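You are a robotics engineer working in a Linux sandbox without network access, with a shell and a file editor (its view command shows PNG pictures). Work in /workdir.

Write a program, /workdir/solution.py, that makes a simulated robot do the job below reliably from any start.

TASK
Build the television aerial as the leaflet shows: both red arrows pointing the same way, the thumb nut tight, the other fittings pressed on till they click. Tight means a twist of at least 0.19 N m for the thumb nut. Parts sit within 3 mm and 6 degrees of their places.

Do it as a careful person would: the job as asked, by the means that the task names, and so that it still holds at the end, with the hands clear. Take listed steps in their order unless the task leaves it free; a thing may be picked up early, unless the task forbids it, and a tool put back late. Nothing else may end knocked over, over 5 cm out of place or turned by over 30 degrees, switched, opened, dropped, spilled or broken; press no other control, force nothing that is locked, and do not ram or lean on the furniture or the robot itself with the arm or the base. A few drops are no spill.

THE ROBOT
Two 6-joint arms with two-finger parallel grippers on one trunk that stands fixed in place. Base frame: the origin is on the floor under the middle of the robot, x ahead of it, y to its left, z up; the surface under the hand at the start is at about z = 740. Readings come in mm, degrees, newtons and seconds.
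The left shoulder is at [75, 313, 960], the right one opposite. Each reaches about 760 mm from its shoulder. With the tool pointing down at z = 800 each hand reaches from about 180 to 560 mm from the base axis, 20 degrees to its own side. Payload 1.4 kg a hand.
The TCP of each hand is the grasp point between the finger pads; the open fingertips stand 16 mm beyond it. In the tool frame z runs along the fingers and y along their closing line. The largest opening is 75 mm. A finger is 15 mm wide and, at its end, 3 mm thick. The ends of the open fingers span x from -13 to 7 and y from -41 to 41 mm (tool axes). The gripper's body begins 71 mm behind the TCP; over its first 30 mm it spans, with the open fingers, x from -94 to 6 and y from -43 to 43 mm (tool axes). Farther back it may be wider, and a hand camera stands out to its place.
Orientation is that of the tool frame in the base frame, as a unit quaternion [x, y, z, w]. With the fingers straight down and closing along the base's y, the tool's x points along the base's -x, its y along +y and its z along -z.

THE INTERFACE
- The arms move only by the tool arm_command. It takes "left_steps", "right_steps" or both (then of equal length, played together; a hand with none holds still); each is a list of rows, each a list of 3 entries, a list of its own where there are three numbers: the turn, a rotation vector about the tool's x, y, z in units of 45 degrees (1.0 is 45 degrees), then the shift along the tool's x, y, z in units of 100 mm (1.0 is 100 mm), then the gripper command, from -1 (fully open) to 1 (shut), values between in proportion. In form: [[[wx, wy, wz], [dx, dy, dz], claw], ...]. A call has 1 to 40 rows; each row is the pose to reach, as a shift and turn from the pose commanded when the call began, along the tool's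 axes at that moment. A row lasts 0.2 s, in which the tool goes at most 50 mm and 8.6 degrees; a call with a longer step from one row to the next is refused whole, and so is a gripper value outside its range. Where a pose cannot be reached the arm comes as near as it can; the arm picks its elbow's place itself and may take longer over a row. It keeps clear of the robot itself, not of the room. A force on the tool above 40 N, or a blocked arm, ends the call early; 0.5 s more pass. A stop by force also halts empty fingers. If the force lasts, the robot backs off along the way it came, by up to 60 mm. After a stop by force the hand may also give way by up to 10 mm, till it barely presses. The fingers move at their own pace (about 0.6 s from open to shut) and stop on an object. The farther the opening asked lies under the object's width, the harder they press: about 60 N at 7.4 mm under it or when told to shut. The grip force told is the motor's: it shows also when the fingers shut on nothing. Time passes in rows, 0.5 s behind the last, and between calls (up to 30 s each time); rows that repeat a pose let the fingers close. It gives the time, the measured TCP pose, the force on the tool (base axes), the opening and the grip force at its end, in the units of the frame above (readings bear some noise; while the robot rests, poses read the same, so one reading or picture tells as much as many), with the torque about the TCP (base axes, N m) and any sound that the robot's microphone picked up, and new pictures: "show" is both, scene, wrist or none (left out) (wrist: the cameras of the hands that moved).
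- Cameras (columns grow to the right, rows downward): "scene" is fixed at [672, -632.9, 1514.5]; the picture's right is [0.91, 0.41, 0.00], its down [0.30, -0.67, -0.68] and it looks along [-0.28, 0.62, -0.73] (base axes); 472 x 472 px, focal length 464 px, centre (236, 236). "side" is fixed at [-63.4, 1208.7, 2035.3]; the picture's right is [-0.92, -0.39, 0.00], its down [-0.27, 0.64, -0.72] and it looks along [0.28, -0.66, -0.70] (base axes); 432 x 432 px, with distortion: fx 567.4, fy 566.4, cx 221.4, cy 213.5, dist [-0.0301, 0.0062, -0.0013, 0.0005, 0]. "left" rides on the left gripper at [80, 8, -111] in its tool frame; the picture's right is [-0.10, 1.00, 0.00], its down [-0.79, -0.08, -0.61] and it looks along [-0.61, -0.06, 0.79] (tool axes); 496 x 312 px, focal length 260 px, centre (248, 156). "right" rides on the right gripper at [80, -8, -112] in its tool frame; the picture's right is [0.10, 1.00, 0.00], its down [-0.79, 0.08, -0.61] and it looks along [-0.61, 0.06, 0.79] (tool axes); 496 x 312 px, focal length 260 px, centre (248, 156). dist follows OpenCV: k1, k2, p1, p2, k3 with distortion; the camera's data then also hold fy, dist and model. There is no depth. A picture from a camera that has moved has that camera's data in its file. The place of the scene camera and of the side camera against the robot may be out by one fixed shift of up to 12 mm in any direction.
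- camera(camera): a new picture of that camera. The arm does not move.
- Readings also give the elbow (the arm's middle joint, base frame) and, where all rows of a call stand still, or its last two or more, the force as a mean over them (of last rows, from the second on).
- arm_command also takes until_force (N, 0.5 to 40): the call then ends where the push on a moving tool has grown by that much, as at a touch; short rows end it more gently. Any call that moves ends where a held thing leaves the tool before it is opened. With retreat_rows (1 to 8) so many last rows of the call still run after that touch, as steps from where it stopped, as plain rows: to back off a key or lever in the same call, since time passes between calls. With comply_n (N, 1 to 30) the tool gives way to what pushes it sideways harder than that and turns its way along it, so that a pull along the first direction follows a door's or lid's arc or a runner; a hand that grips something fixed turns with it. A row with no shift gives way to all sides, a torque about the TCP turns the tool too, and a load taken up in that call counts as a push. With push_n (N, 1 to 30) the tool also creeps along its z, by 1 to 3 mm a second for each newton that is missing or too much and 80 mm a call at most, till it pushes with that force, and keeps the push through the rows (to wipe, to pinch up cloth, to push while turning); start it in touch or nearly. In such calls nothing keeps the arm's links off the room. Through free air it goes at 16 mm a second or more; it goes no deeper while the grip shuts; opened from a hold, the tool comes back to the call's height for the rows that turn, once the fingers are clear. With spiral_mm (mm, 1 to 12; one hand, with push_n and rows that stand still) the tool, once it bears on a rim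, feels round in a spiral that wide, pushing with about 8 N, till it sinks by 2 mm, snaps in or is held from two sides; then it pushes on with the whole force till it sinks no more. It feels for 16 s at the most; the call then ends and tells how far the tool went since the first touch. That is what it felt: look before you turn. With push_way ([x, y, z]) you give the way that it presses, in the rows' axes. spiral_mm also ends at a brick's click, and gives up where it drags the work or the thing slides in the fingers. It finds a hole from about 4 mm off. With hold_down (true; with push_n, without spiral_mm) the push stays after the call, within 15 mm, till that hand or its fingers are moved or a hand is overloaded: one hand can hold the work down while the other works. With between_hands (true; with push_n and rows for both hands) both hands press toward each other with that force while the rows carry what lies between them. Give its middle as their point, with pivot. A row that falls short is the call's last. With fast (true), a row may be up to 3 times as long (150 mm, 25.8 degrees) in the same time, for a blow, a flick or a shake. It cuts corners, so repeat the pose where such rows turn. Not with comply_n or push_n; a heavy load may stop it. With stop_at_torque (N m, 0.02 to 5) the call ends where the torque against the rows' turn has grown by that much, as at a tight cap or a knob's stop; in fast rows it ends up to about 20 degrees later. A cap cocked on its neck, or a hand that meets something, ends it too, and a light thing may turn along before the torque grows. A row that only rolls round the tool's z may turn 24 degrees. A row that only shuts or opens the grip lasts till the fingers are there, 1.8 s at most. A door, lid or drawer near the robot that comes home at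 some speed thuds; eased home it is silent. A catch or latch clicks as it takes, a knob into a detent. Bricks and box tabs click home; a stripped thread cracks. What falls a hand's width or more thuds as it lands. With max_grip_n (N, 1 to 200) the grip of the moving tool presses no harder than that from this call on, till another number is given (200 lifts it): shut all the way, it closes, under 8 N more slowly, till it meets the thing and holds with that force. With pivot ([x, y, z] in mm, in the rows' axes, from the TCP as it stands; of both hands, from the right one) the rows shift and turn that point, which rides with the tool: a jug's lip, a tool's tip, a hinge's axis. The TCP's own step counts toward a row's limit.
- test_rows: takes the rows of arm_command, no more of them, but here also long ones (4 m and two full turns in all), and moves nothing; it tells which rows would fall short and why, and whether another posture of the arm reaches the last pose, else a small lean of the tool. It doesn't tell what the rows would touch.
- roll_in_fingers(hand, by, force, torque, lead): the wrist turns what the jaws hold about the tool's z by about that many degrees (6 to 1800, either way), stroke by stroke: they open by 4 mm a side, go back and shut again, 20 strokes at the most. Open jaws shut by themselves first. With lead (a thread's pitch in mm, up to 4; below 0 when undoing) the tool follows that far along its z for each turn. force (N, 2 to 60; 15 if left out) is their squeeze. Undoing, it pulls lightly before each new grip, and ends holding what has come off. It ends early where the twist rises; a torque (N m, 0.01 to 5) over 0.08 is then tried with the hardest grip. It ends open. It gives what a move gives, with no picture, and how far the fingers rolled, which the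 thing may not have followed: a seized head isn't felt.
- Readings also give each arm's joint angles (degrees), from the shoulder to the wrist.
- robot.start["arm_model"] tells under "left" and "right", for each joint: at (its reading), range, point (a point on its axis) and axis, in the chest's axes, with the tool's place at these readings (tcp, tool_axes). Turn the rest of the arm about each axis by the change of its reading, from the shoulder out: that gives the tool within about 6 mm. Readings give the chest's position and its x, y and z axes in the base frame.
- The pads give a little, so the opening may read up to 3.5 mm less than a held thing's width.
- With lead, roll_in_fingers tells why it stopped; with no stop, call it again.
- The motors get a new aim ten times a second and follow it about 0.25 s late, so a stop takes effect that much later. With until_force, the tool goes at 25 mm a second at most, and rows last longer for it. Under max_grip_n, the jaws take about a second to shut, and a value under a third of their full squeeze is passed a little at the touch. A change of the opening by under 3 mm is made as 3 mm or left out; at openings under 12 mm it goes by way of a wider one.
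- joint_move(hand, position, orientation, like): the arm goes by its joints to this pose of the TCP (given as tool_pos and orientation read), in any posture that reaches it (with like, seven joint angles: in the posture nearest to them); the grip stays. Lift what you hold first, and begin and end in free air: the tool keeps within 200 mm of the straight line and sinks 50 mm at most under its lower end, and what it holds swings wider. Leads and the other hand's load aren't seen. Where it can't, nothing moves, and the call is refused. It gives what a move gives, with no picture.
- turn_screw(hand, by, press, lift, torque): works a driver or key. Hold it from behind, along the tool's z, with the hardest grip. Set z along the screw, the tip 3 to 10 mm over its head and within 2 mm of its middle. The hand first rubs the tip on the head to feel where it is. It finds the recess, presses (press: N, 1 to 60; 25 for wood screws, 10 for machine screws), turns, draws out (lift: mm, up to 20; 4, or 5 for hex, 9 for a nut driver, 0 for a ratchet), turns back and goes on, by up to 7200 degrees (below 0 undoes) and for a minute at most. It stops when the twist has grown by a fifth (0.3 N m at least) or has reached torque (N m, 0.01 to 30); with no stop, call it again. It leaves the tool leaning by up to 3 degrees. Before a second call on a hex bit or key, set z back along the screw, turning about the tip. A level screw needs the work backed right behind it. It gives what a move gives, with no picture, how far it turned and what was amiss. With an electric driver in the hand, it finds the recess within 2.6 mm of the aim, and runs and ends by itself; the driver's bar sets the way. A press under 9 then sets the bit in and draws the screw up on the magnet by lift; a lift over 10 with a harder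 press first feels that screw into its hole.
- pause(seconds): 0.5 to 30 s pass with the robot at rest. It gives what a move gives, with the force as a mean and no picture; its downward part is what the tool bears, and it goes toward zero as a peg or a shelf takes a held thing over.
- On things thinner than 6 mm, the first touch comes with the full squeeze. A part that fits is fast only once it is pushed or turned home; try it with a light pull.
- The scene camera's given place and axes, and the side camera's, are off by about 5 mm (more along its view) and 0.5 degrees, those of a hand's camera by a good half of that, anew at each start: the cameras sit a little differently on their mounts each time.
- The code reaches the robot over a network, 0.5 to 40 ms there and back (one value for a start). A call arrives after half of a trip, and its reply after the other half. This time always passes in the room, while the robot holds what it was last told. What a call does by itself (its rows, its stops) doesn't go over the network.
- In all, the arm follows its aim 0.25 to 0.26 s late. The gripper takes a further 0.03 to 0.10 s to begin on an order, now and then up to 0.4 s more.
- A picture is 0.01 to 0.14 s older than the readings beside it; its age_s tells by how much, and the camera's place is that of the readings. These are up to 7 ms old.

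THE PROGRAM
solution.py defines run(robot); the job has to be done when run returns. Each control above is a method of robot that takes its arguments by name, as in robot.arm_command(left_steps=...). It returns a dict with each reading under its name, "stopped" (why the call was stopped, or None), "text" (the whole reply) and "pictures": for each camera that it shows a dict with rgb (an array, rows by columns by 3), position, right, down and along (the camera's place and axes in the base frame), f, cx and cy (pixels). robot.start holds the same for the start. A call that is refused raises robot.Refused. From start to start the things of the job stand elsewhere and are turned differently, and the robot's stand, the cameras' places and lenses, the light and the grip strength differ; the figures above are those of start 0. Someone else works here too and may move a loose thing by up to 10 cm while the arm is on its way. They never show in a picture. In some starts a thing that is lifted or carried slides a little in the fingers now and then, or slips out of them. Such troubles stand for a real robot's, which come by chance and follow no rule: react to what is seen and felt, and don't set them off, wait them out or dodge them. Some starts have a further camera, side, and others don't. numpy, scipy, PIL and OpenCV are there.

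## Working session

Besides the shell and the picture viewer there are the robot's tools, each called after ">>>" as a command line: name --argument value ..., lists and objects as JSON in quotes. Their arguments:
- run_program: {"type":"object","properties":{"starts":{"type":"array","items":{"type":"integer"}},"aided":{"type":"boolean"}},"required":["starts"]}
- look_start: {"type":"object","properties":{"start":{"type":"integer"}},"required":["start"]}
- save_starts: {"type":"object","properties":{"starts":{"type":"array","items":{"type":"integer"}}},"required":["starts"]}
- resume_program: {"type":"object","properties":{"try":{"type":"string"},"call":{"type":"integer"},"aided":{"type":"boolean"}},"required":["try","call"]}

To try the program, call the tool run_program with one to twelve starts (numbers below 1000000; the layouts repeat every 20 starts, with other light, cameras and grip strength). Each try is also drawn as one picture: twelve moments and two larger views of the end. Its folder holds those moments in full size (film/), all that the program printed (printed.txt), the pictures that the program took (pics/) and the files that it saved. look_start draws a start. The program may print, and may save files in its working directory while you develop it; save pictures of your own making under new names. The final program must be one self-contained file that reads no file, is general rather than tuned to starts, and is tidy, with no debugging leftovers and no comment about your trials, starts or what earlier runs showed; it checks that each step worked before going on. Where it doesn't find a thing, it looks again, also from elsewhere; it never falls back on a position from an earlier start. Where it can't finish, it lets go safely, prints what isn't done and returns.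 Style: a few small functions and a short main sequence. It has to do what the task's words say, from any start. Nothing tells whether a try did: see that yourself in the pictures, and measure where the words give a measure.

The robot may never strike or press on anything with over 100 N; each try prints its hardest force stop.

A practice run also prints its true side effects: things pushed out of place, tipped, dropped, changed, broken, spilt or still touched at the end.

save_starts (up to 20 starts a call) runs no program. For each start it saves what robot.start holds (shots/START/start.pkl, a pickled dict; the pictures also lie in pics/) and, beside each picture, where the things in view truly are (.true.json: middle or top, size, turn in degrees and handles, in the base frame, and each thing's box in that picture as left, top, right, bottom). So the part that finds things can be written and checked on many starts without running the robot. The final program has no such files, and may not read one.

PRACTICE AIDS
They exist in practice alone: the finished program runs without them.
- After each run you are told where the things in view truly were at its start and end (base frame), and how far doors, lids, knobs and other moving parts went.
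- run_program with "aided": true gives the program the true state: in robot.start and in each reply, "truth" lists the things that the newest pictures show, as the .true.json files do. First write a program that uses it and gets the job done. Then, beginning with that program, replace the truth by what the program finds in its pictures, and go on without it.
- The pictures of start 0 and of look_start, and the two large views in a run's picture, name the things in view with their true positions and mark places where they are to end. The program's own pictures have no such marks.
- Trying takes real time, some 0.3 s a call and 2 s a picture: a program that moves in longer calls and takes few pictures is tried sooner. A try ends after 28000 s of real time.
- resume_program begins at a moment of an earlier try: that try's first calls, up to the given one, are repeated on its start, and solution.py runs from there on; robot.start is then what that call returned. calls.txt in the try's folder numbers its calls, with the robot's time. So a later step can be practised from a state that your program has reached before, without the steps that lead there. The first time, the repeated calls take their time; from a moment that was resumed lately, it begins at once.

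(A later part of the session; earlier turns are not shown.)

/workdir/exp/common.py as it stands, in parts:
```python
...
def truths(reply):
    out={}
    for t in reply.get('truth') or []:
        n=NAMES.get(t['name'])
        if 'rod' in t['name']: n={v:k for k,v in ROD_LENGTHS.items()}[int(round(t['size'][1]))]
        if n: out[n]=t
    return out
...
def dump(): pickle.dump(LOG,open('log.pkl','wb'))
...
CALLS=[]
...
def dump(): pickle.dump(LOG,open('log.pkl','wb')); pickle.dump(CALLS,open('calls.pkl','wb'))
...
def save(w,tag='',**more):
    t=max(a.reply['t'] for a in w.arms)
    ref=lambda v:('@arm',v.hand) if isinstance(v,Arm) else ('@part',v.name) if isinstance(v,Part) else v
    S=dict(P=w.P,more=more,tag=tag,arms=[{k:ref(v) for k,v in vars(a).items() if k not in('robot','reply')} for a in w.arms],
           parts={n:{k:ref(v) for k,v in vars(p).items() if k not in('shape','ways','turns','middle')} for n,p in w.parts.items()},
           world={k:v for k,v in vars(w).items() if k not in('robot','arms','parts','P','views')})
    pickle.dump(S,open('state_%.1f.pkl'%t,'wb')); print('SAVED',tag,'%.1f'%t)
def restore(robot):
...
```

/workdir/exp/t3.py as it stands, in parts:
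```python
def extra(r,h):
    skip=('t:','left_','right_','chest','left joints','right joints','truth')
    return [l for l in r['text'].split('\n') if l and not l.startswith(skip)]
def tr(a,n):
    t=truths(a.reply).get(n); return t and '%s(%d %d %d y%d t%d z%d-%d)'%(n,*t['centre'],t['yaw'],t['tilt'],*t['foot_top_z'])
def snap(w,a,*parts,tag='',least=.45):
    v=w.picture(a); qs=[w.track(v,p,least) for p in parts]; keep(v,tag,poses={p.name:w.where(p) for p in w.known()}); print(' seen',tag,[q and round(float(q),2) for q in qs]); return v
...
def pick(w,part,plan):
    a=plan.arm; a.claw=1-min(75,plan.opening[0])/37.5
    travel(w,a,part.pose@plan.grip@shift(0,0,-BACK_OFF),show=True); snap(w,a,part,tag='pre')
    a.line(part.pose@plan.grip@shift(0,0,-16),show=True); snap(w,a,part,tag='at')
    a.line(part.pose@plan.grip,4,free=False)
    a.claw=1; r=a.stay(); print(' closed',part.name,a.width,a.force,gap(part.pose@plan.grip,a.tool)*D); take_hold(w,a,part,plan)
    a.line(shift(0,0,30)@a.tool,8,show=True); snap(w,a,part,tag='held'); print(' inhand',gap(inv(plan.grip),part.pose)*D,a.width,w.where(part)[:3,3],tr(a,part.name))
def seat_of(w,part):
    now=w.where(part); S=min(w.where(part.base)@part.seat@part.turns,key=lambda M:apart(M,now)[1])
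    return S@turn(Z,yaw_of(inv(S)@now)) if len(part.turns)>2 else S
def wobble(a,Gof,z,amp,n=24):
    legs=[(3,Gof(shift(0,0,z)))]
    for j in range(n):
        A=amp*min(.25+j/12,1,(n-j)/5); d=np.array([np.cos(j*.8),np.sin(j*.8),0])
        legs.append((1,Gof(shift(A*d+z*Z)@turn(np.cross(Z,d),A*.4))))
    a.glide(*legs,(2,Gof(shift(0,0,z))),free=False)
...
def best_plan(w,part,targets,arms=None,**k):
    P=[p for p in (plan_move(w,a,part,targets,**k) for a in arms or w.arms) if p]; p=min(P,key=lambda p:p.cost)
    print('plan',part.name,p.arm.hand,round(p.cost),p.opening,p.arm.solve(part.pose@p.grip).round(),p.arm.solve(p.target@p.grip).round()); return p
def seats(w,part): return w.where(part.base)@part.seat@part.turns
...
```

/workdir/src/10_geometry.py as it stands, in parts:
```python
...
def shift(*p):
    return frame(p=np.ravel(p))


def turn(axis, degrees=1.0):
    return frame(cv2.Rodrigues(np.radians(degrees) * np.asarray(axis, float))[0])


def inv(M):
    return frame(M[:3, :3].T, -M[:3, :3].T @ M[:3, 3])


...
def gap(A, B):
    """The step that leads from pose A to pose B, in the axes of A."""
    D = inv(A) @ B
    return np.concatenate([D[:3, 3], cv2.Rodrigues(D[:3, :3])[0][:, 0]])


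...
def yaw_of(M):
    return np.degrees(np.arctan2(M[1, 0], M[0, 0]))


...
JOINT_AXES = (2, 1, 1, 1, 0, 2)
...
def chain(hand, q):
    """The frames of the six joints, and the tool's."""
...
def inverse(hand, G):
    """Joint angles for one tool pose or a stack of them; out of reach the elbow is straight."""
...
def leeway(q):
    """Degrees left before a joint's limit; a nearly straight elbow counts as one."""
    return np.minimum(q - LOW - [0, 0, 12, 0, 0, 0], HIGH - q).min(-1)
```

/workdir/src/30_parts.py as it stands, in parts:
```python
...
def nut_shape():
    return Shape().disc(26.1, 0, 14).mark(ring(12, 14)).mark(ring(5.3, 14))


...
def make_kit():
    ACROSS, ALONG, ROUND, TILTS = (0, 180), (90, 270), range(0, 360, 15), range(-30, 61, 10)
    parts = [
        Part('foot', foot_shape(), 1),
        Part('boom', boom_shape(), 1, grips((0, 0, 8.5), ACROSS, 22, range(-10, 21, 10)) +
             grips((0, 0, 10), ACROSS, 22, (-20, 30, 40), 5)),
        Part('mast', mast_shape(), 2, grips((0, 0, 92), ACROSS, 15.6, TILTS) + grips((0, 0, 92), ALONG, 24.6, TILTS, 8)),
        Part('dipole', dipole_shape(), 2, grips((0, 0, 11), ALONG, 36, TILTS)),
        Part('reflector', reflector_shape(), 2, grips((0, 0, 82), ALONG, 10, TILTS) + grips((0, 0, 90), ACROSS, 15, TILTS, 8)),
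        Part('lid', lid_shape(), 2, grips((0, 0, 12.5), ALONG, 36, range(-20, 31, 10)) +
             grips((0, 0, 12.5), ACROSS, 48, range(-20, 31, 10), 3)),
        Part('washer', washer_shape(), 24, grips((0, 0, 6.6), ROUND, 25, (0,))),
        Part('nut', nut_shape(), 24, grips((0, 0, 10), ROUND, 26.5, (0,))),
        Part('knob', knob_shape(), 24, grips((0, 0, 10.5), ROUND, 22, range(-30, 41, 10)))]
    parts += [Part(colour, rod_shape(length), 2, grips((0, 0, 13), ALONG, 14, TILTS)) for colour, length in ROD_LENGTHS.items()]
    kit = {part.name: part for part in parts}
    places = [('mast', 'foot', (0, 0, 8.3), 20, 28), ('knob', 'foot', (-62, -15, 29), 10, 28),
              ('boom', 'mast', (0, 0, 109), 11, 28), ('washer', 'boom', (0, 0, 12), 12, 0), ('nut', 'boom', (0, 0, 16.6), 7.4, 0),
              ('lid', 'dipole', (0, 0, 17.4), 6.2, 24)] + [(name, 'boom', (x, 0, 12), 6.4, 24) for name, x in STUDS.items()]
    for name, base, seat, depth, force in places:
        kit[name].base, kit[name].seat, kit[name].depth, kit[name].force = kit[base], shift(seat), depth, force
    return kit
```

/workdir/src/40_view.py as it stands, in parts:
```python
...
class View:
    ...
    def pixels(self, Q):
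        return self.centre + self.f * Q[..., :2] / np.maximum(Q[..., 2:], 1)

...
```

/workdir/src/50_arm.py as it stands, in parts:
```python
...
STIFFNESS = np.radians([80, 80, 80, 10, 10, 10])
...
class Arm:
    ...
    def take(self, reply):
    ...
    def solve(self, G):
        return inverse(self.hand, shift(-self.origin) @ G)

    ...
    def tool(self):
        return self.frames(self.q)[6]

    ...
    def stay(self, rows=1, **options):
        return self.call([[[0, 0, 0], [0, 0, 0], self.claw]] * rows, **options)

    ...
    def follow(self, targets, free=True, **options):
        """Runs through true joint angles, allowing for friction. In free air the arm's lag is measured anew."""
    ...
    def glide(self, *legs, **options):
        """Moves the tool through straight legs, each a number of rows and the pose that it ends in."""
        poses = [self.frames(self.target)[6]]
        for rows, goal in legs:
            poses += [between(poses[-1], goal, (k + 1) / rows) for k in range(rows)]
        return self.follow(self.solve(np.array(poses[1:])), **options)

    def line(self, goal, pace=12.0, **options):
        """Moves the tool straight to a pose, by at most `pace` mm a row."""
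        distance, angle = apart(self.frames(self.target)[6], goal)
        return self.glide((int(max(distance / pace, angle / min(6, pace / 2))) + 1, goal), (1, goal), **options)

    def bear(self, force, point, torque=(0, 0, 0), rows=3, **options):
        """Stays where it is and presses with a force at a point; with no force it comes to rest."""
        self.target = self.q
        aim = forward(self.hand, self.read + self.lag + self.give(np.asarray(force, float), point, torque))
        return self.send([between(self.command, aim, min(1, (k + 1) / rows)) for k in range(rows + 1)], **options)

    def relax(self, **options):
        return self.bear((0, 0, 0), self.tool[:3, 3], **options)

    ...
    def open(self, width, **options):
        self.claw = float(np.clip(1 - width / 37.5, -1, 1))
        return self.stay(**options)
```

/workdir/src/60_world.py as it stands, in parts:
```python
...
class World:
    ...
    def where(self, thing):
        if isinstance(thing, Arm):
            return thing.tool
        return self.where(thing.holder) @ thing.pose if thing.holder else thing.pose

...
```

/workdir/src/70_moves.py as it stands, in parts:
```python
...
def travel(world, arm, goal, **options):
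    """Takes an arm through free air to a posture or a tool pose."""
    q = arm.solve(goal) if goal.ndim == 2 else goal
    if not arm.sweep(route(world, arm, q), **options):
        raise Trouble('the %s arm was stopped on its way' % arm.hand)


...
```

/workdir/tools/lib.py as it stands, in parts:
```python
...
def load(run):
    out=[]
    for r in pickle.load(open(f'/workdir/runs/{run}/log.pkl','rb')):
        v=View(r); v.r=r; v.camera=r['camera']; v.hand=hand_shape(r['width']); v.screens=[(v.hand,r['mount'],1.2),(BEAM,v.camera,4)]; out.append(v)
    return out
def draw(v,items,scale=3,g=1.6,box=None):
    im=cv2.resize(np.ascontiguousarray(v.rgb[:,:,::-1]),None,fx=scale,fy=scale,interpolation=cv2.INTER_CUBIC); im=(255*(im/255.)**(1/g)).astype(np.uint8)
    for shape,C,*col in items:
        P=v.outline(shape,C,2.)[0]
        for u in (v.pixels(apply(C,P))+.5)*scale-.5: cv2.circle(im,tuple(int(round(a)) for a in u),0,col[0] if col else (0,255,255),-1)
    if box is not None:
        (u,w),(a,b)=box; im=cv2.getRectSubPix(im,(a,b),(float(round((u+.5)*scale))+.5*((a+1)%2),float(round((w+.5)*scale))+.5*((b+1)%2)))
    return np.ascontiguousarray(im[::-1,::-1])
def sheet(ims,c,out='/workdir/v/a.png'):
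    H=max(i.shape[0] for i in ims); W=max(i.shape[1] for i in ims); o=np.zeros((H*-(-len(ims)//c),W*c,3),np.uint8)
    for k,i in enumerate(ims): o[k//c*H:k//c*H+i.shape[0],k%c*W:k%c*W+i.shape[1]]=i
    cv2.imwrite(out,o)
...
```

```bash
cd /workdir && grep -n " 183.3 s" runs/017_start3/calls.txt; cat > exp/e6.py <<'EOF'
def run(robot):
    try:
        w=restore(robot); L,R=w.arms; K=w.parts; nut=K['nut']
        plan=best_plan(w,nut,seats(w,nut)); a=plan.arm; pick(w,nut,plan)
        part=nut; base=nut.base; top=7.4
        travel(w,a,shift(0,0,top+20)@plan.target@inv(part.pose),show=True); snap(w,a,base,part,tag='hover')
        a.line(seat_of(w,part)@shift(0,0,top+5)@inv(part.pose),6,show=True); snap(w,a,base,part,tag='near')
        S=seat_of(w,part); Gof=lambda M:S@M@inv(part.pose); e=lambda:gap(S,w.where(part))*D
        a.line(Gof(shift(0,0,top+3)),2); print(' above',e())
        a.line(Gof(shift(0,0,top-5)),1.2,free=False,show=True); print(' down',e(),a.force,a.sounds,tr(a,'nut'))
        for amp in (3,6):
            wobble(a,Gof,top-6,amp); a.stay(show=True); print(' wob',amp,e(),a.force,a.sounds,tr(a,'nut'))
        save(w,'nut on',S=S)
        for k in range(8):
            r=a.take(robot.roll_in_fingers(hand=a.hand,by=360,force=15,torque=.3,lead=.8)); print(r['t'],extra(r,a.hand),a.width,a.read,e()[:3],a.force)
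            a.reply=robot.camera(camera=a.hand); print(tr(a,'nut'),tr(a,'foot'))
    finally: dump()
EOF
./mk t3 e6
```

```text
79:79 183.3 s arm_command
```

>>> resume_program --try "runs/017_start3" --call 79 --aided true

```text
start 3: the program ran to its end; ended at 469 s after 29 calls; force stops 0; side effects: none; picture: runs/018_start3/film.png
truly, at the start (base frame, mm): aerial foot middle [379.0, -1.0, 759.0], turned 125.0 degrees; aerial boom middle [214.0, -3.0, 749.0], turned -93.0 degrees; thick washer middle [220.0, -278.0, 750.0], turned 90.0 degrees; aerial mast middle [280.0, -248.0, 815.0], turned -90.0 degrees; gain knob middle [324.0, -226.0, 756.0], turned 103.0 degrees; thumb nut middle [220.0, -338.0, 755.0], turned 90.0 degrees; reflector grid middle [455.0, -328.0, 797.0], turned 0.0 degrees; loop dipole middle [375.0, -328.0, 760.0], turned 0.0 degrees; dipole lid middle [314.0, -319.0, 754.0], turned 106.0 degrees; director rod middle [297.0, 343.0, 760.0], turned -6.0 degrees; director rod middle [422.0, 330.0, 760.0], turned -6.0 degrees; director rod middle [257.0, 300.0, 755.0], turned 170.0 degrees; director rod middle [380.0, 334.0, 760.0], turned -6.0 degrees; director rod middle [213.0, 352.0, 760.0], turned -6.0 degrees; director rod middle [338.0, 338.0, 760.0], turned -6.0 degrees; director rod middle [464.0, 325.0, 760.0], turned -6.0 degrees
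truly, at the end (base frame, mm): aerial foot middle [369.0, 7.0, 759.0], turned 99.0 degrees; aerial boom middle [369.0, 10.0, 868.0], turned 100.0 degrees; thick washer middle [369.0, 7.0, 873.0], turned 43.0 degrees; aerial mast middle [369.0, 7.0, 815.0], turned -82.0 degrees; gain knob middle [394.0, -51.0, 776.0], turned 41.0 degrees; thumb nut middle [369.0, 7.0, 888.0], turned 133.0 degrees; reflector grid middle [455.0, -328.0, 797.0], turned 0.0 degrees; loop dipole middle [375.0, -328.0, 760.0], turned 0.0 degrees; dipole lid middle [314.0, -319.0, 754.0], turned 106.0 degrees; director rod middle [297.0, 343.0, 760.0], turned -6.0 degrees; director rod middle [422.0, 330.0, 760.0], turned -6.0 degrees; director rod middle [257.0, 300.0, 755.0], turned 170.0 degrees; director rod middle [380.0, 334.0, 760.0], turned -6.0 degrees; director rod middle [213.0, 352.0, 760.0], turned -6.0 degrees; director rod middle [338.0, 338.0, 760.0], turned -6.0 degrees; director rod middle [464.0, 325.0, 760.0], turned -6.0 degrees
7.64] nut(222 -338 784 y90 t0 z777-791)
 seen hover [0.53, 0.45]
 seen near [0.54, 0.53]
 above [ 0.69 -0.34  8.43 -0.05 -0.1   0.25]
 down [-0.33  0.28  6.07  0.17  0.15  0.13] [-0.1 -0.6  0.5] [] nut(379 -1 888 y-161 t0 z881-895)
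 wob 3 [-0.22  0.55  5.35  0.01  0.12 -0.49] [-1.4 -1.3  0.9] [] nut(378 -1 888 y-162 t0 z881-895)
 wob 6 [-0.36  0.87  3.88  0.31  0.3  -0.5 ] [-0.7 -1.5 -0.9] [] nut(379 0 888 y-162 t0 z881-895)
SAVED nut on 218.6
236.1 ['fingers rolled: 41.0', 'strokes: 2', 'stopped: the arm has no room for the strokes'] 27.2 [ 43.91  55.68  41.92  87.23  -2.81 -34.58] [ 1.69 -0.08  1.37] [-0.3 -1.2 -0.9]
nut(378 0 888 y159 t0 z881-895) foot(378 -1 759 y125 t0 z740-779)
283.3 ['fingers rolled: 2.0', 'strokes: 2', 'stopped: the arm has no room for the strokes'] 31.6 [ 44.92  50.3   57.58  76.58  -3.03 -52.75] [  2.82   2.16 -24.56] [2.1 2.7 0. ]
nut(378 -1 888 y158 t0 z881-895) foot(378 -1 759 y125 t0 z740-779)
314.4 ['fingers rolled: 1.0', 'strokes: 2', 'stopped: the twist at the wrist rose to the torque asked for'] 74.4 [ 45.29  50.15  58.23  76.31  -3.36 -56.05] [  3.27  -0.44 -26.34] [-0.1 -0.3  0.9]
nut(377 1 888 y155 t0 z881-895) foot(377 1 759 y121 t0 z740-779)
361.1 ['fingers rolled: 1.0', 'strokes: 2', 'stopped: the twist at the wrist rose to the torque asked for'] 74.8 [ 44.34  53.07  55.68  76.61  -3.56 -39.49] [  8.83   0.04 -37.82] [-0.8 -0.2 -0.4]
nut(377 1 888 y154 t0 z881-895) foot(377 1 759 y120 t0 z740-779)
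376.5 ['fingers rolled: 1.0', 'strokes: 2', 'stopped: the twist at the wrist rose to the torque asked for'] 60.0 [ 44.89  53.39  54.98  77.61  -3.31 -45.28] [  7.34  -0.77 -37.01] [0.4 0.4 0. ]
nut(376 2 888 y152 t0 z881-895) foot(376 2 759 y119 t0 z740-779)
391.4 ['fingers rolled: 0.0', 'strokes: 2', 'stopped: the twist at the wrist rose to the torque asked for'] 50.8 [ 44.17  57.53  46.68  82.32  -3.64 -27.28] [ 10.07  -7.02 -33.51] [-0.5 -0.3  0.1]
nut(375 4 888 y146 t0 z881-895) foot(375 4 759 y112 t0 z740-779)
427.8 ['fingers rolled: 0.0', 'strokes: 2', 'stopped: the twist at the wrist rose to the torque asked for'] 75.2 [ 42.91  58.66  43.97  83.62  -4.78 -14.49] [ 11.43 -10.1  -30.72] [-0.9 -0.4  0.3]
nut(373 5 888 y140 t0 z881-895) foot(373 5 759 y106 t0 z740-779)
468.9 ['fingers rolled: 0.0', 'strokes: 2', 'stopped: the twist at the wrist rose to the torque asked for'] 75.2 [41.87 54.2  49.21 79.43 -5.11 -3.48] [  9.77 -12.51 -18.96] [-0.2 -0.3  0.8]
nut(369 7 888 y133 t0 z881-895) foot(369 7 759 y99 t0 z740-779)
```

```bash
cd /workdir; head -12 runs/018_start3/printed.txt; grep -n " 218.6 s" runs/018_start3/calls.txt; cat > /tmp/a.py <<'EOF'
exec(open('/workdir/tools/lib.py').read())
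V=load('018_start3'); K=make_kit(); ims=[]
for v in V:
    C=inv(v.camera)@v.r['poses']['nut']; it=[(K['nut'].shape,C)]
    if v.r['tag'] in('hover','near'): it.append((K['boom'].shape,inv(v.camera)@v.r['poses']['boom'],(0,255,0)))
    ims.append(draw(v,it,4,box=(v.pixels(C[:3,3]),(500,500))))
sheet(ims,3)
EOF
python /tmp/a.py
```

```text
RESTORED /workdir/runs/017_start3/state_183.3.pkl washer
plan nut right 33 (42.5, 42.5) [ -4.  14. 147.  19.  -0. -34.] [ 47.  43.  65.  72.   0. -92.]
 seen pre [0.58]
 seen at [0.51]
 closed nut 26.0 [0.7 0.5 0. ] [-0.96  0.01  0.57 -0.08 -0.1   0.09]
 seen held [0.48]
 inhand [-0.5   0.58  0.02  2.37  1.7   0.02] 26.0 [ 220.21 -340.88  777.64] nut(222 -338 784 y90 t0 z777-791)
 seen hover [0.53, 0.45]
 seen near [0.54, 0.53]
 above [ 0.69 -0.34  8.43 -0.05 -0.1   0.25]
 down [-0.33  0.28  6.07  0.17  0.15  0.13] [-0.1 -0.6  0.5] [] nut(379 -1 888 y-161 t0 z881-895)
 wob 3 [-0.22  0.55  5.35  0.01  0.12 -0.49] [-1.4 -1.3  0.9] [] nut(378 -1 888 y-162 t0 z881-895)
92:92 218.6 s arm_command
```

View /workdir/v/a.png

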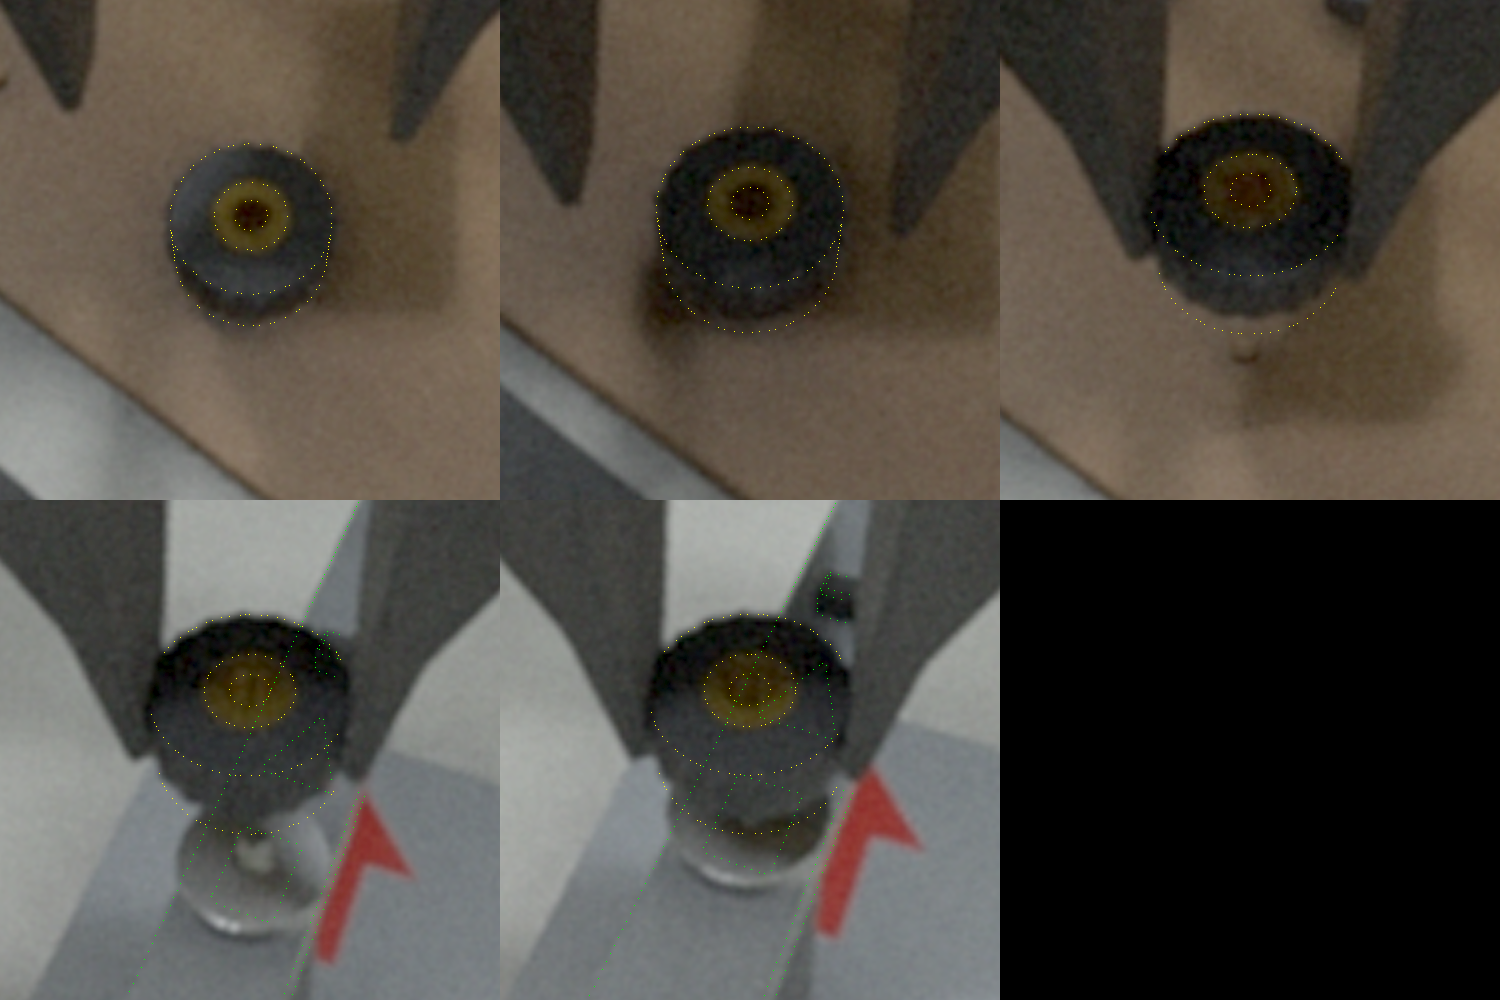

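```bash
cd /workdir && sed -i 's/return Shape().disc(26.1, 0, 14).mark(ring(12, 14)).mark(ring(5.3, 14))/return Shape().disc(26.1, 4, 14).disc(14, 0, 4, see=0).mark(ring(12, 14)).mark(ring(5.3, 14), see=.5)/' src/30_parts.py && sed -i "s/('knob', 'foot', (-62, -15, 29), 10, 28)/('knob', 'foot', (-62, -15, 28.5), 10.5, 24)/; s/('boom', 'mast', (0, 0, 109), 11, 28)/('boom', 'mast', (0, 0, 109.5), 11, 0)/" src/30_parts.py && cat > exp/e7.py <<'EOF'
def run(robot):
    try:
        w=restore(robot); L,R=w.arms; K=w.parts; nut=K['nut']; a=R; S=w.more['S']; grip=inv(nut.pose)
        z=gap(S,w.where(nut))[2]+1; yaw=0
        G=lambda z,yaw:S@shift(0,0,z)@turn(Z,yaw)@grip
        ys=[y for y in range(40,-300,-2) if abs(a.solve(G(z,y))[5])<106 and y>-230]; y0,y1=ys[0],ys[-1]; print(y0,y1,min(leeway(a.solve(G(z,y))) for y in ys))
        tz=lambda:a.reply['right_torque'][2]
        for k in range(16):
            n=int((yaw-y1)/8)+1
            ok=a.follow(a.solve(np.array([G(z-(3 if k<2 else 1),y) for y in np.linspace(yaw,y1,n+1)])),free=False,stop_at_torque=.12,show=True,max_grip_n=15)
            P=gap(S,a.tool@inv(grip))*D; P=inv(S)@a.tool@inv(grip)
            print(k,a.reply['t'],ok,P[:3,3],round(yaw_of(P)),tz(),a.force,a.width,a.sounds,tr(a,'nut'),tr(a,'foot'),CALLS[-2]['text'] if not ok else '',CALLS[-2]['T'] if not ok else '')
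            z=(truths(a.reply)['nut']['foot_top_z'][0]-874.6) if 'nut' in truths(a.reply) else z
            if not ok: break
            a.relax(); a.open(35); a.follow(a.solve(np.array([G(z,y) for y in np.r_[np.linspace(y1,y0,28),y0]]))); yaw=y0
            a.claw=1; a.stay(max_grip_n=15)
        a.relax(); save(w,'snug',S=S,grip=grip)
    finally: dump()
EOF
./mk t3 e7
```

```text
(no output)
```

>>> resume_program --try "runs/018_start3" --call 92 --aided true

```text
start 3: the program crashed; ended at 226 s after 1 calls; force stops 0; side effects: ae nut is still touched; picture: runs/019_start3/film.png
truly, at the start (base frame, mm): aerial foot middle [379.0, -1.0, 759.0], turned 125.0 degrees; aerial boom middle [214.0, -3.0, 749.0], turned -93.0 degrees; thick washer middle [220.0, -278.0, 750.0], turned 90.0 degrees; aerial mast middle [280.0, -248.0, 815.0], turned -90.0 degrees; gain knob middle [324.0, -226.0, 756.0], turned 103.0 degrees; thumb nut middle [220.0, -338.0, 755.0], turned 90.0 degrees; reflector grid middle [455.0, -328.0, 797.0], turned 0.0 degrees; loop dipole middle [375.0, -328.0, 760.0], turned 0.0 degrees; dipole lid middle [314.0, -319.0, 754.0], turned 106.0 degrees; director rod middle [297.0, 343.0, 760.0], turned -6.0 degrees; director rod middle [422.0, 330.0, 760.0], turned -6.0 degrees; director rod middle [257.0, 300.0, 755.0], turned 170.0 degrees; director rod middle [380.0, 334.0, 760.0], turned -6.0 degrees; director rod middle [213.0, 352.0, 760.0], turned -6.0 degrees; director rod middle [338.0, 338.0, 760.0], turned -6.0 degrees; director rod middle [464.0, 325.0, 760.0], turned -6.0 degrees
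truly, at the end (base frame, mm): aerial foot middle [378.0, -1.0, 759.0], turned 125.0 degrees; aerial boom middle [377.0, 2.0, 868.0], turned 124.0 degrees; thick washer middle [378.0, 0.0, 873.0], turned 64.0 degrees; aerial mast middle [378.0, -1.0, 815.0], turned -56.0 degrees; gain knob middle [426.0, -43.0, 776.0], turned 66.0 degrees; thumb nut middle [379.0, -1.0, 887.0], turned -9.0 degrees; reflector grid middle [455.0, -328.0, 797.0], turned 0.0 degrees; loop dipole middle [375.0, -328.0, 760.0], turned 0.0 degrees; dipole lid middle [314.0, -319.0, 754.0], turned 106.0 degrees; director rod middle [297.0, 343.0, 760.0], turned -6.0 degrees; director rod middle [422.0, 330.0, 760.0], turned -6.0 degrees; director rod middle [380.0, 334.0, 760.0], turned -6.0 degrees; director rod middle [213.0, 352.0, 760.0], turned -6.0 degrees; director rod middle [338.0, 338.0, 760.0], turned -6.0 degrees; director rod middle [464.0, 325.0, 760.0], turned -6.0 degrees; rod board middle [338.0, 338.0, 746.0], turned -96.0 degrees
RESTORED /workdir/runs/018_start3/state_218.6.pkl nut on
12 -208 9.708899797002118
Traceback (most recent call last):
  File "solution.py", line 1145, in run
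    print(k,a.reply['t'],ok,P[:3,3],round(yaw_of(P)),tz(),a.force,a.width,a.sounds,tr(a,'nut'),tr(a,'foot'),CALLS[-2]['text'] if not ok else '',CALLS[-2]['T'] if not ok else '')
                                                                                   ~~^^^^^^^^^
  File "solution.py", line 1084, in tr
    t=truths(a.reply).get(n); return t and '%s(%d %d %d y%d t%d z%d-%d)'%(n,*t['centre'],t['yaw'],t['tilt'],*t['foot_top_z'])
      ~~~~~~^^^^^^^^^
  File "solution.py", line 1024, in truths
    if 'rod' in t['name']: n={v:k for k,v in ROD_LENGTHS.items()}[int(round(t['size'][1]))]
                             ~~~~~~~~~~~~~~~~~~~~~~~~~~~~~~~~~~~~^^^^^^^^^^^^^^^^^^^^^^^^^^
KeyError: 290
```

```bash
cd /workdir && sed -i "s/if 'rod' in t\['name'\]/if 'director' in t['name']/" exp/common.py && ./mk t3 e7
```

```text
(no output)
```

>>> resume_program --try "runs/018_start3" --call 92 --aided true

```text
start 3: the program ran to its end; ended at 399 s after 53 calls; force stops 0; side effects: ae nut is still touched; picture: runs/020_start3/film.png
truly, at the start (base frame, mm): aerial foot middle [379.0, -1.0, 759.0], turned 125.0 degrees; aerial boom middle [214.0, -3.0, 749.0], turned -93.0 degrees; thick washer middle [220.0, -278.0, 750.0], turned 90.0 degrees; aerial mast middle [280.0, -248.0, 815.0], turned -90.0 degrees; gain knob middle [324.0, -226.0, 756.0], turned 103.0 degrees; thumb nut middle [220.0, -338.0, 755.0], turned 90.0 degrees; reflector grid middle [455.0, -328.0, 797.0], turned 0.0 degrees; loop dipole middle [375.0, -328.0, 760.0], turned 0.0 degrees; dipole lid middle [314.0, -319.0, 754.0], turned 106.0 degrees; director rod middle [297.0, 343.0, 760.0], turned -6.0 degrees; director rod middle [422.0, 330.0, 760.0], turned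 -6.0 degrees; director rod middle [257.0, 300.0, 755.0], turned 170.0 degrees; director rod middle [380.0, 334.0, 760.0], turned -6.0 degrees; director rod middle [213.0, 352.0, 760.0], turned -6.0 degrees; director rod middle [338.0, 338.0, 760.0], turned -6.0 degrees; director rod middle [464.0, 325.0, 760.0], turned -6.0 degrees
truly, at the end (base frame, mm): aerial foot middle [378.0, -1.0, 759.0], turned 125.0 degrees; aerial boom middle [377.0, 2.0, 868.0], turned 124.0 degrees; thick washer middle [378.0, 0.0, 873.0], turned 64.0 degrees; aerial mast middle [378.0, -1.0, 815.0], turned -56.0 degrees; gain knob middle [426.0, -43.0, 776.0], turned 66.0 degrees; thumb nut middle [378.0, -1.0, 882.0], turned -117.0 degrees; reflector grid middle [455.0, -328.0, 797.0], turned 0.0 degrees; loop dipole middle [375.0, -328.0, 760.0], turned 0.0 degrees; dipole lid middle [314.0, -319.0, 754.0], turned 106.0 degrees; director rod middle [297.0, 343.0, 760.0], turned -6.0 degrees; director rod middle [422.0, 330.0, 760.0], turned -6.0 degrees; director rod middle [257.0, 300.0, 755.0], turned 170.0 degrees; director rod middle [380.0, 334.0, 760.0], turned -6.0 degrees; director rod middle [213.0, 352.0, 760.0], turned -6.0 degrees; director rod middle [338.0, 338.0, 760.0], turned -6.0 degrees; director rod middle [464.0, 325.0, 760.0], turned -6.0 degrees
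RESTORED /workdir/runs/018_start3/state_218.6.pkl nut on
12 -208 9.708899797002118
0 227.2 True [ 1.29 -1.91  3.18] 152 0.04 [0.3 0.5 0.4] 26.4 [] nut(379 -1 887 y-9 t0 z880-894) foot(378 -1 759 y125 t0 z740-779)  
1 244.0 True [ 1.04 -1.36  4.24] 152 0.05 [5.2 4.3 1.2] 27.2 [] nut(378 -1 887 y133 t0 z880-894) foot(378 -1 759 y125 t0 z740-779)  
2 260.5 True [ 1.48 -2.16  6.26] 153 0.07 [4.8 3.6 1.7] 27.2 [] nut(378 -1 886 y-86 t0 z879-893) foot(378 -1 759 y125 t0 z740-779)  
3 281.6 True [ 1.23 -1.53  3.22] 153 0.03 [1.7 0.8 0.6] 26.4 [] nut(379 -1 885 y53 t0 z878-892) foot(378 -1 759 y125 t0 z740-779)  
4 298.1 True [ 1.56 -0.99  4.07] 152 0.04 [4.  3.1 2. ] 26.8 [] nut(378 -1 885 y-164 t0 z878-892) foot(378 -1 759 y125 t0 z740-779)  
5 317.1 True [ 1.52 -0.99  1.63] 152 0.06 [-2.1 -1.3  0.4] 27.2 [] nut(378 -1 884 y-23 t0 z877-891) foot(378 -1 759 y125 t0 z740-779)  
6 333.8 True [ 1.61 -1.21  1.24] 152 0.07 [2.8 3.  1.5] 26.8 [] nut(378 -1 884 y116 t0 z877-891) foot(378 -1 759 y125 t0 z740-779)  
7 351.1 True [ 1.49 -1.61  3.13] 152 0.03 [1.7 1.9 0.9] 26.8 [] nut(378 -1 883 y-102 t0 z876-890) foot(378 -1 759 y125 t0 z740-779)  
8 368.0 True [ 1.44 -0.96  0.11] 153 0.06 [1.1 1.1 0.8] 27.2 [] nut(379 -1 882 y39 t0 z875-889) foot(378 -1 759 y125 t0 z740-779)  
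9 384.5 True [0.9  1.44 0.42] 153 0.21 [5.2 3.  0.6] 27.2 [] nut(378 -1 882 y-116 t0 z875-889) foot(378 -1 759 y125 t0 z740-779)  
10 397.2 False [ 0.28 -0.58  0.83] 10 -0.02 [ 0.  -0.5  1.1] 26.8 [] nut(378 0 882 y-117 t0 z875-889) foot(378 -1 759 y125 t0 z740-779) ["right joints allow a turn about the tool's z of: [70.0, -10.0]", 'stopped in row 3 (right hand): the torque grew by the amount asked; the commanded pose is now the measured one'] [ 0.07 -0.08 -0.06]
SAVED snug 398.5
```

```bash
cd /workdir; head -22 runs/020_start3/printed.txt | cut -c1-330
```

```text
RESTORED /workdir/runs/018_start3/state_218.6.pkl nut on
12 -208 9.708899797002118
0 227.2 True [ 1.29 -1.91  3.18] 152 0.04 [0.3 0.5 0.4] 26.4 [] nut(379 -1 887 y-9 t0 z880-894) foot(378 -1 759 y125 t0 z740-779)  
1 244.0 True [ 1.04 -1.36  4.24] 152 0.05 [5.2 4.3 1.2] 27.2 [] nut(378 -1 887 y133 t0 z880-894) foot(378 -1 759 y125 t0 z740-779)  
2 260.5 True [ 1.48 -2.16  6.26] 153 0.07 [4.8 3.6 1.7] 27.2 [] nut(378 -1 886 y-86 t0 z879-893) foot(378 -1 759 y125 t0 z740-779)  
3 281.6 True [ 1.23 -1.53  3.22] 153 0.03 [1.7 0.8 0.6] 26.4 [] nut(379 -1 885 y53 t0 z878-892) foot(378 -1 759 y125 t0 z740-779)  
4 298.1 True [ 1.56 -0.99  4.07] 152 0.04 [4.  3.1 2. ] 26.8 [] nut(378 -1 885 y-164 t0 z878-892) foot(378 -1 759 y125 t0 z740-779)  
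5 317.1 True [ 1.52 -0.99  1.63] 152 0.06 [-2.1 -1.3  0.4] 27.2 [] nut(378 -1 884 y-23 t0 z877-891) foot(378 -1 759 y125 t0 z740-779)  
6 333.8 True [ 1.61 -1.21  1.24] 152 0.07 [2.8 3.  1.5] 26.8 [] nut(378 -1 884 y116 t0 z877-891) foot(378 -1 759 y125 t0 z740-779)  
7 351.1 True [ 1.49 -1.61  3.13] 152 0.03 [1.7 1.9 0.9] 26.8 [] nut(378 -1 883 y-102 t0 z876-890) foot(378 -1 759 y125 t0 z740-779)  
8 368.0 True [ 1.44 -0.96  0.11] 153 0.06 [1.1 1.1 0.8] 27.2 [] nut(379 -1 882 y39 t0 z875-889) foot(378 -1 759 y125 t0 z740-779)  
9 384.5 True [0.9  1.44 0.42] 153 0.21 [5.2 3.  0.6] 27.2 [] nut(378 -1 882 y-116 t0 z875-889) foot(378 -1 759 y125 t0 z740-779)  
10 397.2 False [ 0.28 -0.58  0.83] 10 -0.02 [ 0.  -0.5  1.1] 26.8 [] nut(378 0 882 y-117 t0 z875-889) foot(378 -1 759 y125 t0 z740-779) ["right joints allow a turn about the tool's z of: [70.0, -10.0]", 'stopped in row 3 (right hand): the torque grew by the amount asked; the commanded pose is now the measured one'] [ 0.07 -0.08 
SAVED snug 398.5
```

```bash
cd /workdir && grep -n " 398.5 s" runs/020_start3/calls.txt; cat > exp/e8.py <<'EOF'
def run(robot):
    try:
        w=restore(robot); L,R=w.arms; K=w.parts; nut=K['nut']; a=R; S=w.more['S']; grip=w.more['grip']
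        a.claw=1; a.stay(3,max_grip_n=200); print(a.width,a.reply['right_gripper_force'])
        for T in (.15,.2,.25,.3,.3,.3,.35,.35,.4,.45,.5,.6,.7,.8,.9,1.):
            a.bear((0,0,0),a.tool[:3,3],(0,0,-T),rows=2,show=True); 
            print(T,round(yaw_of(inv(S)@a.tool@inv(grip)),2),a.reply['right_torque'],(inverse('right',a.command)-a.read),a.sounds,tr(a,'nut'),tr(a,'foot'))
            if a.sounds: break
        a.relax(); a.open(40)
    finally: dump()
EOF
./mk t3 e8
```

```text
145:145 398.5 s arm_command
```

>>> resume_program --try "runs/020_start3" --call 145 --aided true

```text
start 3: the program ran to its end; ended at 420 s after 19 calls; force stops 0; side effects: none; picture: runs/021_start3/film.png
truly, at the start (base frame, mm): aerial foot middle [379.0, -1.0, 759.0], turned 125.0 degrees; aerial boom middle [214.0, -3.0, 749.0], turned -93.0 degrees; thick washer middle [220.0, -278.0, 750.0], turned 90.0 degrees; aerial mast middle [280.0, -248.0, 815.0], turned -90.0 degrees; gain knob middle [324.0, -226.0, 756.0], turned 103.0 degrees; thumb nut middle [220.0, -338.0, 755.0], turned 90.0 degrees; reflector grid middle [455.0, -328.0, 797.0], turned 0.0 degrees; loop dipole middle [375.0, -328.0, 760.0], turned 0.0 degrees; dipole lid middle [314.0, -319.0, 754.0], turned 106.0 degrees; director rod middle [297.0, 343.0, 760.0], turned -6.0 degrees; director rod middle [422.0, 330.0, 760.0], turned -6.0 degrees; director rod middle [257.0, 300.0, 755.0], turned 170.0 degrees; director rod middle [380.0, 334.0, 760.0], turned -6.0 degrees; director rod middle [213.0, 352.0, 760.0], turned -6.0 degrees; director rod middle [338.0, 338.0, 760.0], turned -6.0 degrees; director rod middle [464.0, 325.0, 760.0], turned -6.0 degrees
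truly, at the end (base frame, mm): aerial foot middle [378.0, -1.0, 759.0], turned 125.0 degrees; aerial boom middle [377.0, 2.0, 868.0], turned 123.0 degrees; thick washer middle [378.0, -1.0, 873.0], turned 63.0 degrees; aerial mast middle [378.0, -1.0, 815.0], turned -56.0 degrees; gain knob middle [426.0, -43.0, 776.0], turned 66.0 degrees; thumb nut middle [378.0, -1.0, 882.0], turned -127.0 degrees; reflector grid middle [455.0, -328.0, 797.0], turned 0.0 degrees; loop dipole middle [375.0, -328.0, 760.0], turned 0.0 degrees; dipole lid middle [314.0, -319.0, 754.0], turned 106.0 degrees; director rod middle [297.0, 343.0, 760.0], turned -6.0 degrees; director rod middle [422.0, 330.0, 760.0], turned -6.0 degrees; director rod middle [257.0, 300.0, 755.0], turned 170.0 degrees; director rod middle [380.0, 334.0, 760.0], turned -6.0 degrees; director rod middle [338.0, 338.0, 760.0], turned -6.0 degrees; director rod middle [464.0, 325.0, 760.0], turned -6.0 degrees; rod board middle [338.0, 338.0, 746.0], turned -96.0 degrees
RESTORED /workdir/runs/020_start3/state_398.5.pkl snug
26.4 57.0
0.15 9.65 [-0.12, 0.18, 0.08] [-0.01 -0.03  0.05 -0.02 -0.02  0.81] [] nut(378 -1 882 y-117 t0 z875-889) foot(378 -1 759 y125 t0 z740-779)
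0.2 9.54 [-0.13, 0.21, 0.09] [-0.14  0.02 -0.04  0.02 -0.02  1.03] [] nut(378 -1 882 y-117 t0 z875-889) foot(378 -1 759 y125 t0 z740-779)
0.25 9.42 [-0.16, 0.21, 0.11] [-0.23 -0.06  0.01  0.01 -0.17  1.26] [] nut(378 -1 882 y-117 t0 z875-889) foot(378 -1 759 y125 t0 z740-779)
0.3 9.42 [-0.16, 0.22, 0.15] [-0.22 -0.02  0.03 -0.01 -0.03  1.71] [] nut(378 -1 882 y-117 t0 z875-889) foot(378 -1 759 y125 t0 z740-779)
0.3 9.42 [-0.09, 0.21, 0.13] [-0.13  0.17 -0.25  0.22  0.17  1.8 ] [] nut(378 -1 882 y-117 t0 z875-889) foot(378 -1 759 y125 t0 z740-779)
0.3 9.31 [-0.16, 0.21, 0.14] [-0.29 -0.07  0.09 -0.06 -0.17  1.52] [] nut(378 -1 882 y-117 t0 z875-889) foot(378 -1 759 y125 t0 z740-779)
0.35 9.17 [-0.15, 0.22, 0.18] [-0.23 -0.03  0.05 -0.02 -0.03  1.88] [] nut(378 -1 882 y-117 t0 z875-889) foot(378 -1 759 y125 t0 z740-779)
0.35 9.06 [-0.08, 0.19, 0.14] [-0.24  0.12 -0.18  0.17  0.02  1.9 ] [] nut(378 -1 882 y-118 t0 z875-889) foot(378 -1 759 y125 t0 z740-779)
0.4 8.69 [-0.2, 0.23, 0.2] [-0.27  0.05 -0.08  0.13  0.03  1.95] [] nut(378 -1 882 y-118 t0 z875-889) foot(378 -1 759 y125 t0 z740-779)
0.45 8.44 [-0.2, 0.24, 0.19] [-0.3  -0.04  0.07 -0.03 -0.02  2.34] [] nut(378 -1 882 y-118 t0 z875-889) foot(378 -1 759 y125 t0 z740-779)
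0.5 7.86 [-0.12, 0.29, 0.26] [-0.34  0.02 -0.02  0.12  0.04  2.3 ] [] nut(378 -1 882 y-119 t0 z875-889) foot(378 -1 759 y125 t0 z740-779)
0.6 6.91 [-0.25, 0.33, 0.25] [-0.42 -0.14  0.23 -0.06  0.    2.5 ] [] nut(378 -1 882 y-120 t0 z875-889) foot(378 -1 759 y125 t0 z740-779)
0.7 5.92 [-0.42, 0.26, 0.29] [-0.49  0.17 -0.31  0.42 -0.    3.03] [] nut(378 -1 882 y-121 t0 z875-889) foot(378 -1 760 y125 t0 z740-779)
0.8 4.36 [-0.33, 0.41, 0.27] [-0.57  0.07 -0.06  0.3   0.03  3.01] [] nut(378 -1 882 y-122 t0 z875-889) foot(378 -1 760 y125 t0 z740-779)
0.9 2.02 [-0.47, 0.36, 0.32] [-0.58  0.06 -0.01  0.38  0.12  2.88] [] nut(378 -1 882 y-124 t0 z875-889) foot(378 -1 760 y125 t0 z740-779)
1.0 -0.78 [-0.38, 0.51, 0.31] [-0.72 -0.23  0.35  0.12  0.07  2.92] [] nut(378 -1 882 y-127 t0 z875-889) foot(378 -1 760 y125 t0 z740-779)
```

```bash
cd /workdir; head -8 runs/021_start3/printed.txt | cut -c1-330
```

```text
RESTORED /workdir/runs/020_start3/state_398.5.pkl snug
26.4 57.0
0.15 9.65 [-0.12, 0.18, 0.08] [-0.01 -0.03  0.05 -0.02 -0.02  0.81] [] nut(378 -1 882 y-117 t0 z875-889) foot(378 -1 759 y125 t0 z740-779)
0.2 9.54 [-0.13, 0.21, 0.09] [-0.14  0.02 -0.04  0.02 -0.02  1.03] [] nut(378 -1 882 y-117 t0 z875-889) foot(378 -1 759 y125 t0 z740-779)
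0.25 9.42 [-0.16, 0.21, 0.11] [-0.23 -0.06  0.01  0.01 -0.17  1.26] [] nut(378 -1 882 y-117 t0 z875-889) foot(378 -1 759 y125 t0 z740-779)
0.3 9.42 [-0.16, 0.22, 0.15] [-0.22 -0.02  0.03 -0.01 -0.03  1.71] [] nut(378 -1 882 y-117 t0 z875-889) foot(378 -1 759 y125 t0 z740-779)
0.3 9.42 [-0.09, 0.21, 0.13] [-0.13  0.17 -0.25  0.22  0.17  1.8 ] [] nut(378 -1 882 y-117 t0 z875-889) foot(378 -1 759 y125 t0 z740-779)
0.3 9.31 [-0.16, 0.21, 0.14] [-0.29 -0.07  0.09 -0.06 -0.17  1.52] [] nut(378 -1 882 y-117 t0 z875-889) foot(378 -1 759 y125 t0 z740-779)
```

```bash
cd /workdir && cat > /tmp/a.py <<'EOF'
exec(open('/workdir/tools/lib.py').read())
def jac(h,q):
    F=chain(h,q); p=F[6][:3,3]; A=np.array([F[k][:3,JOINT_AXES[k]] for k in range(6)])
    return np.r_[np.cross(A,(p-np.array(F)[:6,:3,3])/1000).T,A.T]
for run in ('021_start3','020_start3'):
  C=pickle.load(open(f'/workdir/runs/{run}/calls.pkl','rb'))
  for c in (C[::2] if run[2]=='1' else [c for c in C if 'stop_at_torque' in c['o']]):
    J=jac('right',c['read']); tau=-J.T@np.r_[c['F'],c['T']]; d=c['cmd']-c['read']
    print(c['F'],c['T'],'tau',tau,'Kd',STIFFNESS*d)
print(c['read'])
EOF
python /tmp/a.py
```

```text
[1.  0.6 0.2] [-0.09  0.11  0.04] tau [ 0.05  0.02  0.21  0.13 -0.05  0.08] Kd [ 0.13  0.81 -1.38  0.16 -0.05  0.04]
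[ 2.   1.3 -0.1] [-0.13  0.21  0.09] tau [ 0.06 -0.13  0.36  0.33 -0.04  0.18] Kd [-0.2   0.03 -0.05  0.   -0.    0.18]
[1.5 2.5 0.7] [-0.16  0.22  0.15] tau [-0.53  0.21  0.65  0.41  0.11  0.26] Kd [-0.31 -0.03  0.04 -0.   -0.01  0.3 ]
[0.8 0.9 1.3] [-0.16  0.21  0.14] tau [-0.2   0.35  0.37  0.01 -0.01  0.18] Kd [-0.41 -0.1   0.13 -0.01 -0.03  0.27]
[ 1.6  2.1 -0.5] [-0.08  0.19  0.14] tau [-0.37 -0.22  0.39  0.45  0.13  0.25] Kd [-0.34  0.16 -0.26  0.03  0.    0.33]
[ 1.3  2.2 -1.1] [-0.2   0.24  0.19] tau [-0.53 -0.6   0.09  0.31  0.15  0.29] Kd [-0.42 -0.06  0.1  -0.   -0.    0.41]
[1.5 3.4 1.1] [-0.25  0.33  0.25] tau [-0.93  0.27  0.78  0.42  0.21  0.39] Kd [-0.59 -0.19  0.32 -0.01  0.    0.44]
[ 1.6  3.4 -1.2] [-0.33  0.41  0.27] tau [-0.92 -0.78  0.14  0.35  0.28  0.41] Kd [-0.8   0.09 -0.09  0.05  0.01  0.53]
[1.  1.1 0.5] [-0.38  0.51  0.31] tau [-0.38 -0.32 -0.11 -0.27  0.07  0.34] Kd [-1.01 -0.32  0.49  0.02  0.01  0.51]
[0.  0.  0.2] [ 0.01  0.02 -0.04] tau [ 0.04  0.08  0.04 -0.01  0.02 -0.04] Kd [-0.03  0.46 -0.69  0.08 -0.02  0.04]
[0.3 0.5 0.4] [ 0.03 -0.08  0.04] tau [-0.11  0.28  0.32  0.21  0.02  0.02] Kd [ 0.01 -0.47  0.52 -0.1   0.14  0.11]
[5.2 4.3 1.2] [-0.1   0.09  0.05] tau [ 0.06  0.78  1.96  1.49  0.08 -0.22] Kd [ 0.2  -0.04 -0.28  0.01  0.13  0.06]
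[4.8 3.6 1.7] [-0.16  0.18  0.07] tau [ 0.16  0.82  1.77  1.2   0.05 -0.17] Kd [ 0.08 -0.11 -0.22  0.01  0.11  0.09]
[1.7 0.8 0.6] [-0.02 -0.11  0.03] tau [ 0.2   0.44  0.71  0.52 -0.12 -0.06] Kd [ 0.12 -0.88  0.43 -0.05  0.07  0.13]
[4.  3.1 2. ] [-0.08  0.02  0.04] tau [ 0.11  1.08  1.77  1.15  0.04 -0.17] Kd [-0.09 -0.29  0.11 -0.06  0.02  0.05]
[-2.1 -1.3  0.4] [ 0.02 -0.03  0.06] tau [-0.25  0.04 -0.53 -0.56  0.04  0.17] Kd [ 0.04 -0.74  0.07 -0.03  0.08  0.09]
[2.8 3.  1.5] [-0.05  0.15  0.07] tau [-0.23  0.73  1.31  0.82  0.23 -0.08] Kd [ 0.13 -0.18 -0.84  0.05  0.11  0.07]
[1.7 1.9 0.9] [-0.09  0.09  0.03] tau [-0.15  0.4   0.77  0.48  0.1  -0.06] Kd [ 0.12 -0.22 -0.2  -0.01  0.1   0.07]
[1.1 1.1 0.8] [ 0.   -0.06  0.06] tau [-0.1   0.48  0.66  0.42  0.03 -0.01] Kd [ 0.04 -0.93  0.42 -0.06  0.06  0.11]
[5.2 3.  0.6] [-0.13  0.14  0.21] tau [ 0.31  0.45  1.57  1.25 -0.12 -0.04] Kd [ 0.37 -0.09 -0.39  0.05  0.01  0.26]
[1.8 1.7 1.3] [ 0.07 -0.08 -0.06] tau [ 0.03  0.8   1.07  0.69 -0.07  0.05] Kd [-12.13  -3.31   4.91  -0.47   1.08  36.52]
[  45.96   41.47   67.19   77.12   -3.29 -102.09]
```

```bash
cd /workdir && cat > exp/e8.py <<'EOF'
def run(robot):
    try:
        w=restore(robot); L,R=w.arms; K=w.parts; nut=K['nut']; a=R; S=w.more['S']; grip=w.more['grip']
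        a.claw=1; a.stay(3,max_grip_n=200); G=a.tool; P=w.where(K['mast'])
        for k in range(1,30):
            ang=2.*k if k<16 else 30+(k-15)*6
            a.glide((2 if k<16 else 5,P@turn(Z,-ang)@inv(P)@G),(2,P@turn(Z,-ang)@inv(P)@G),free=False,show=k%3==0)
            print(ang,round(yaw_of(inv(P)@a.tool@inv(G)@P),2),a.reply['right_torque'][2],(inverse('right',a.command)-a.read)[[0,4,5]],a.sounds,*((tr(a,'nut'),tr(a,'foot')) if k%3==0 else ()))
            if a.sounds: break
        a.relax(); a.open(40)
    finally: dump()
EOF
./mk t3 e8
```

```text
(no output)
```

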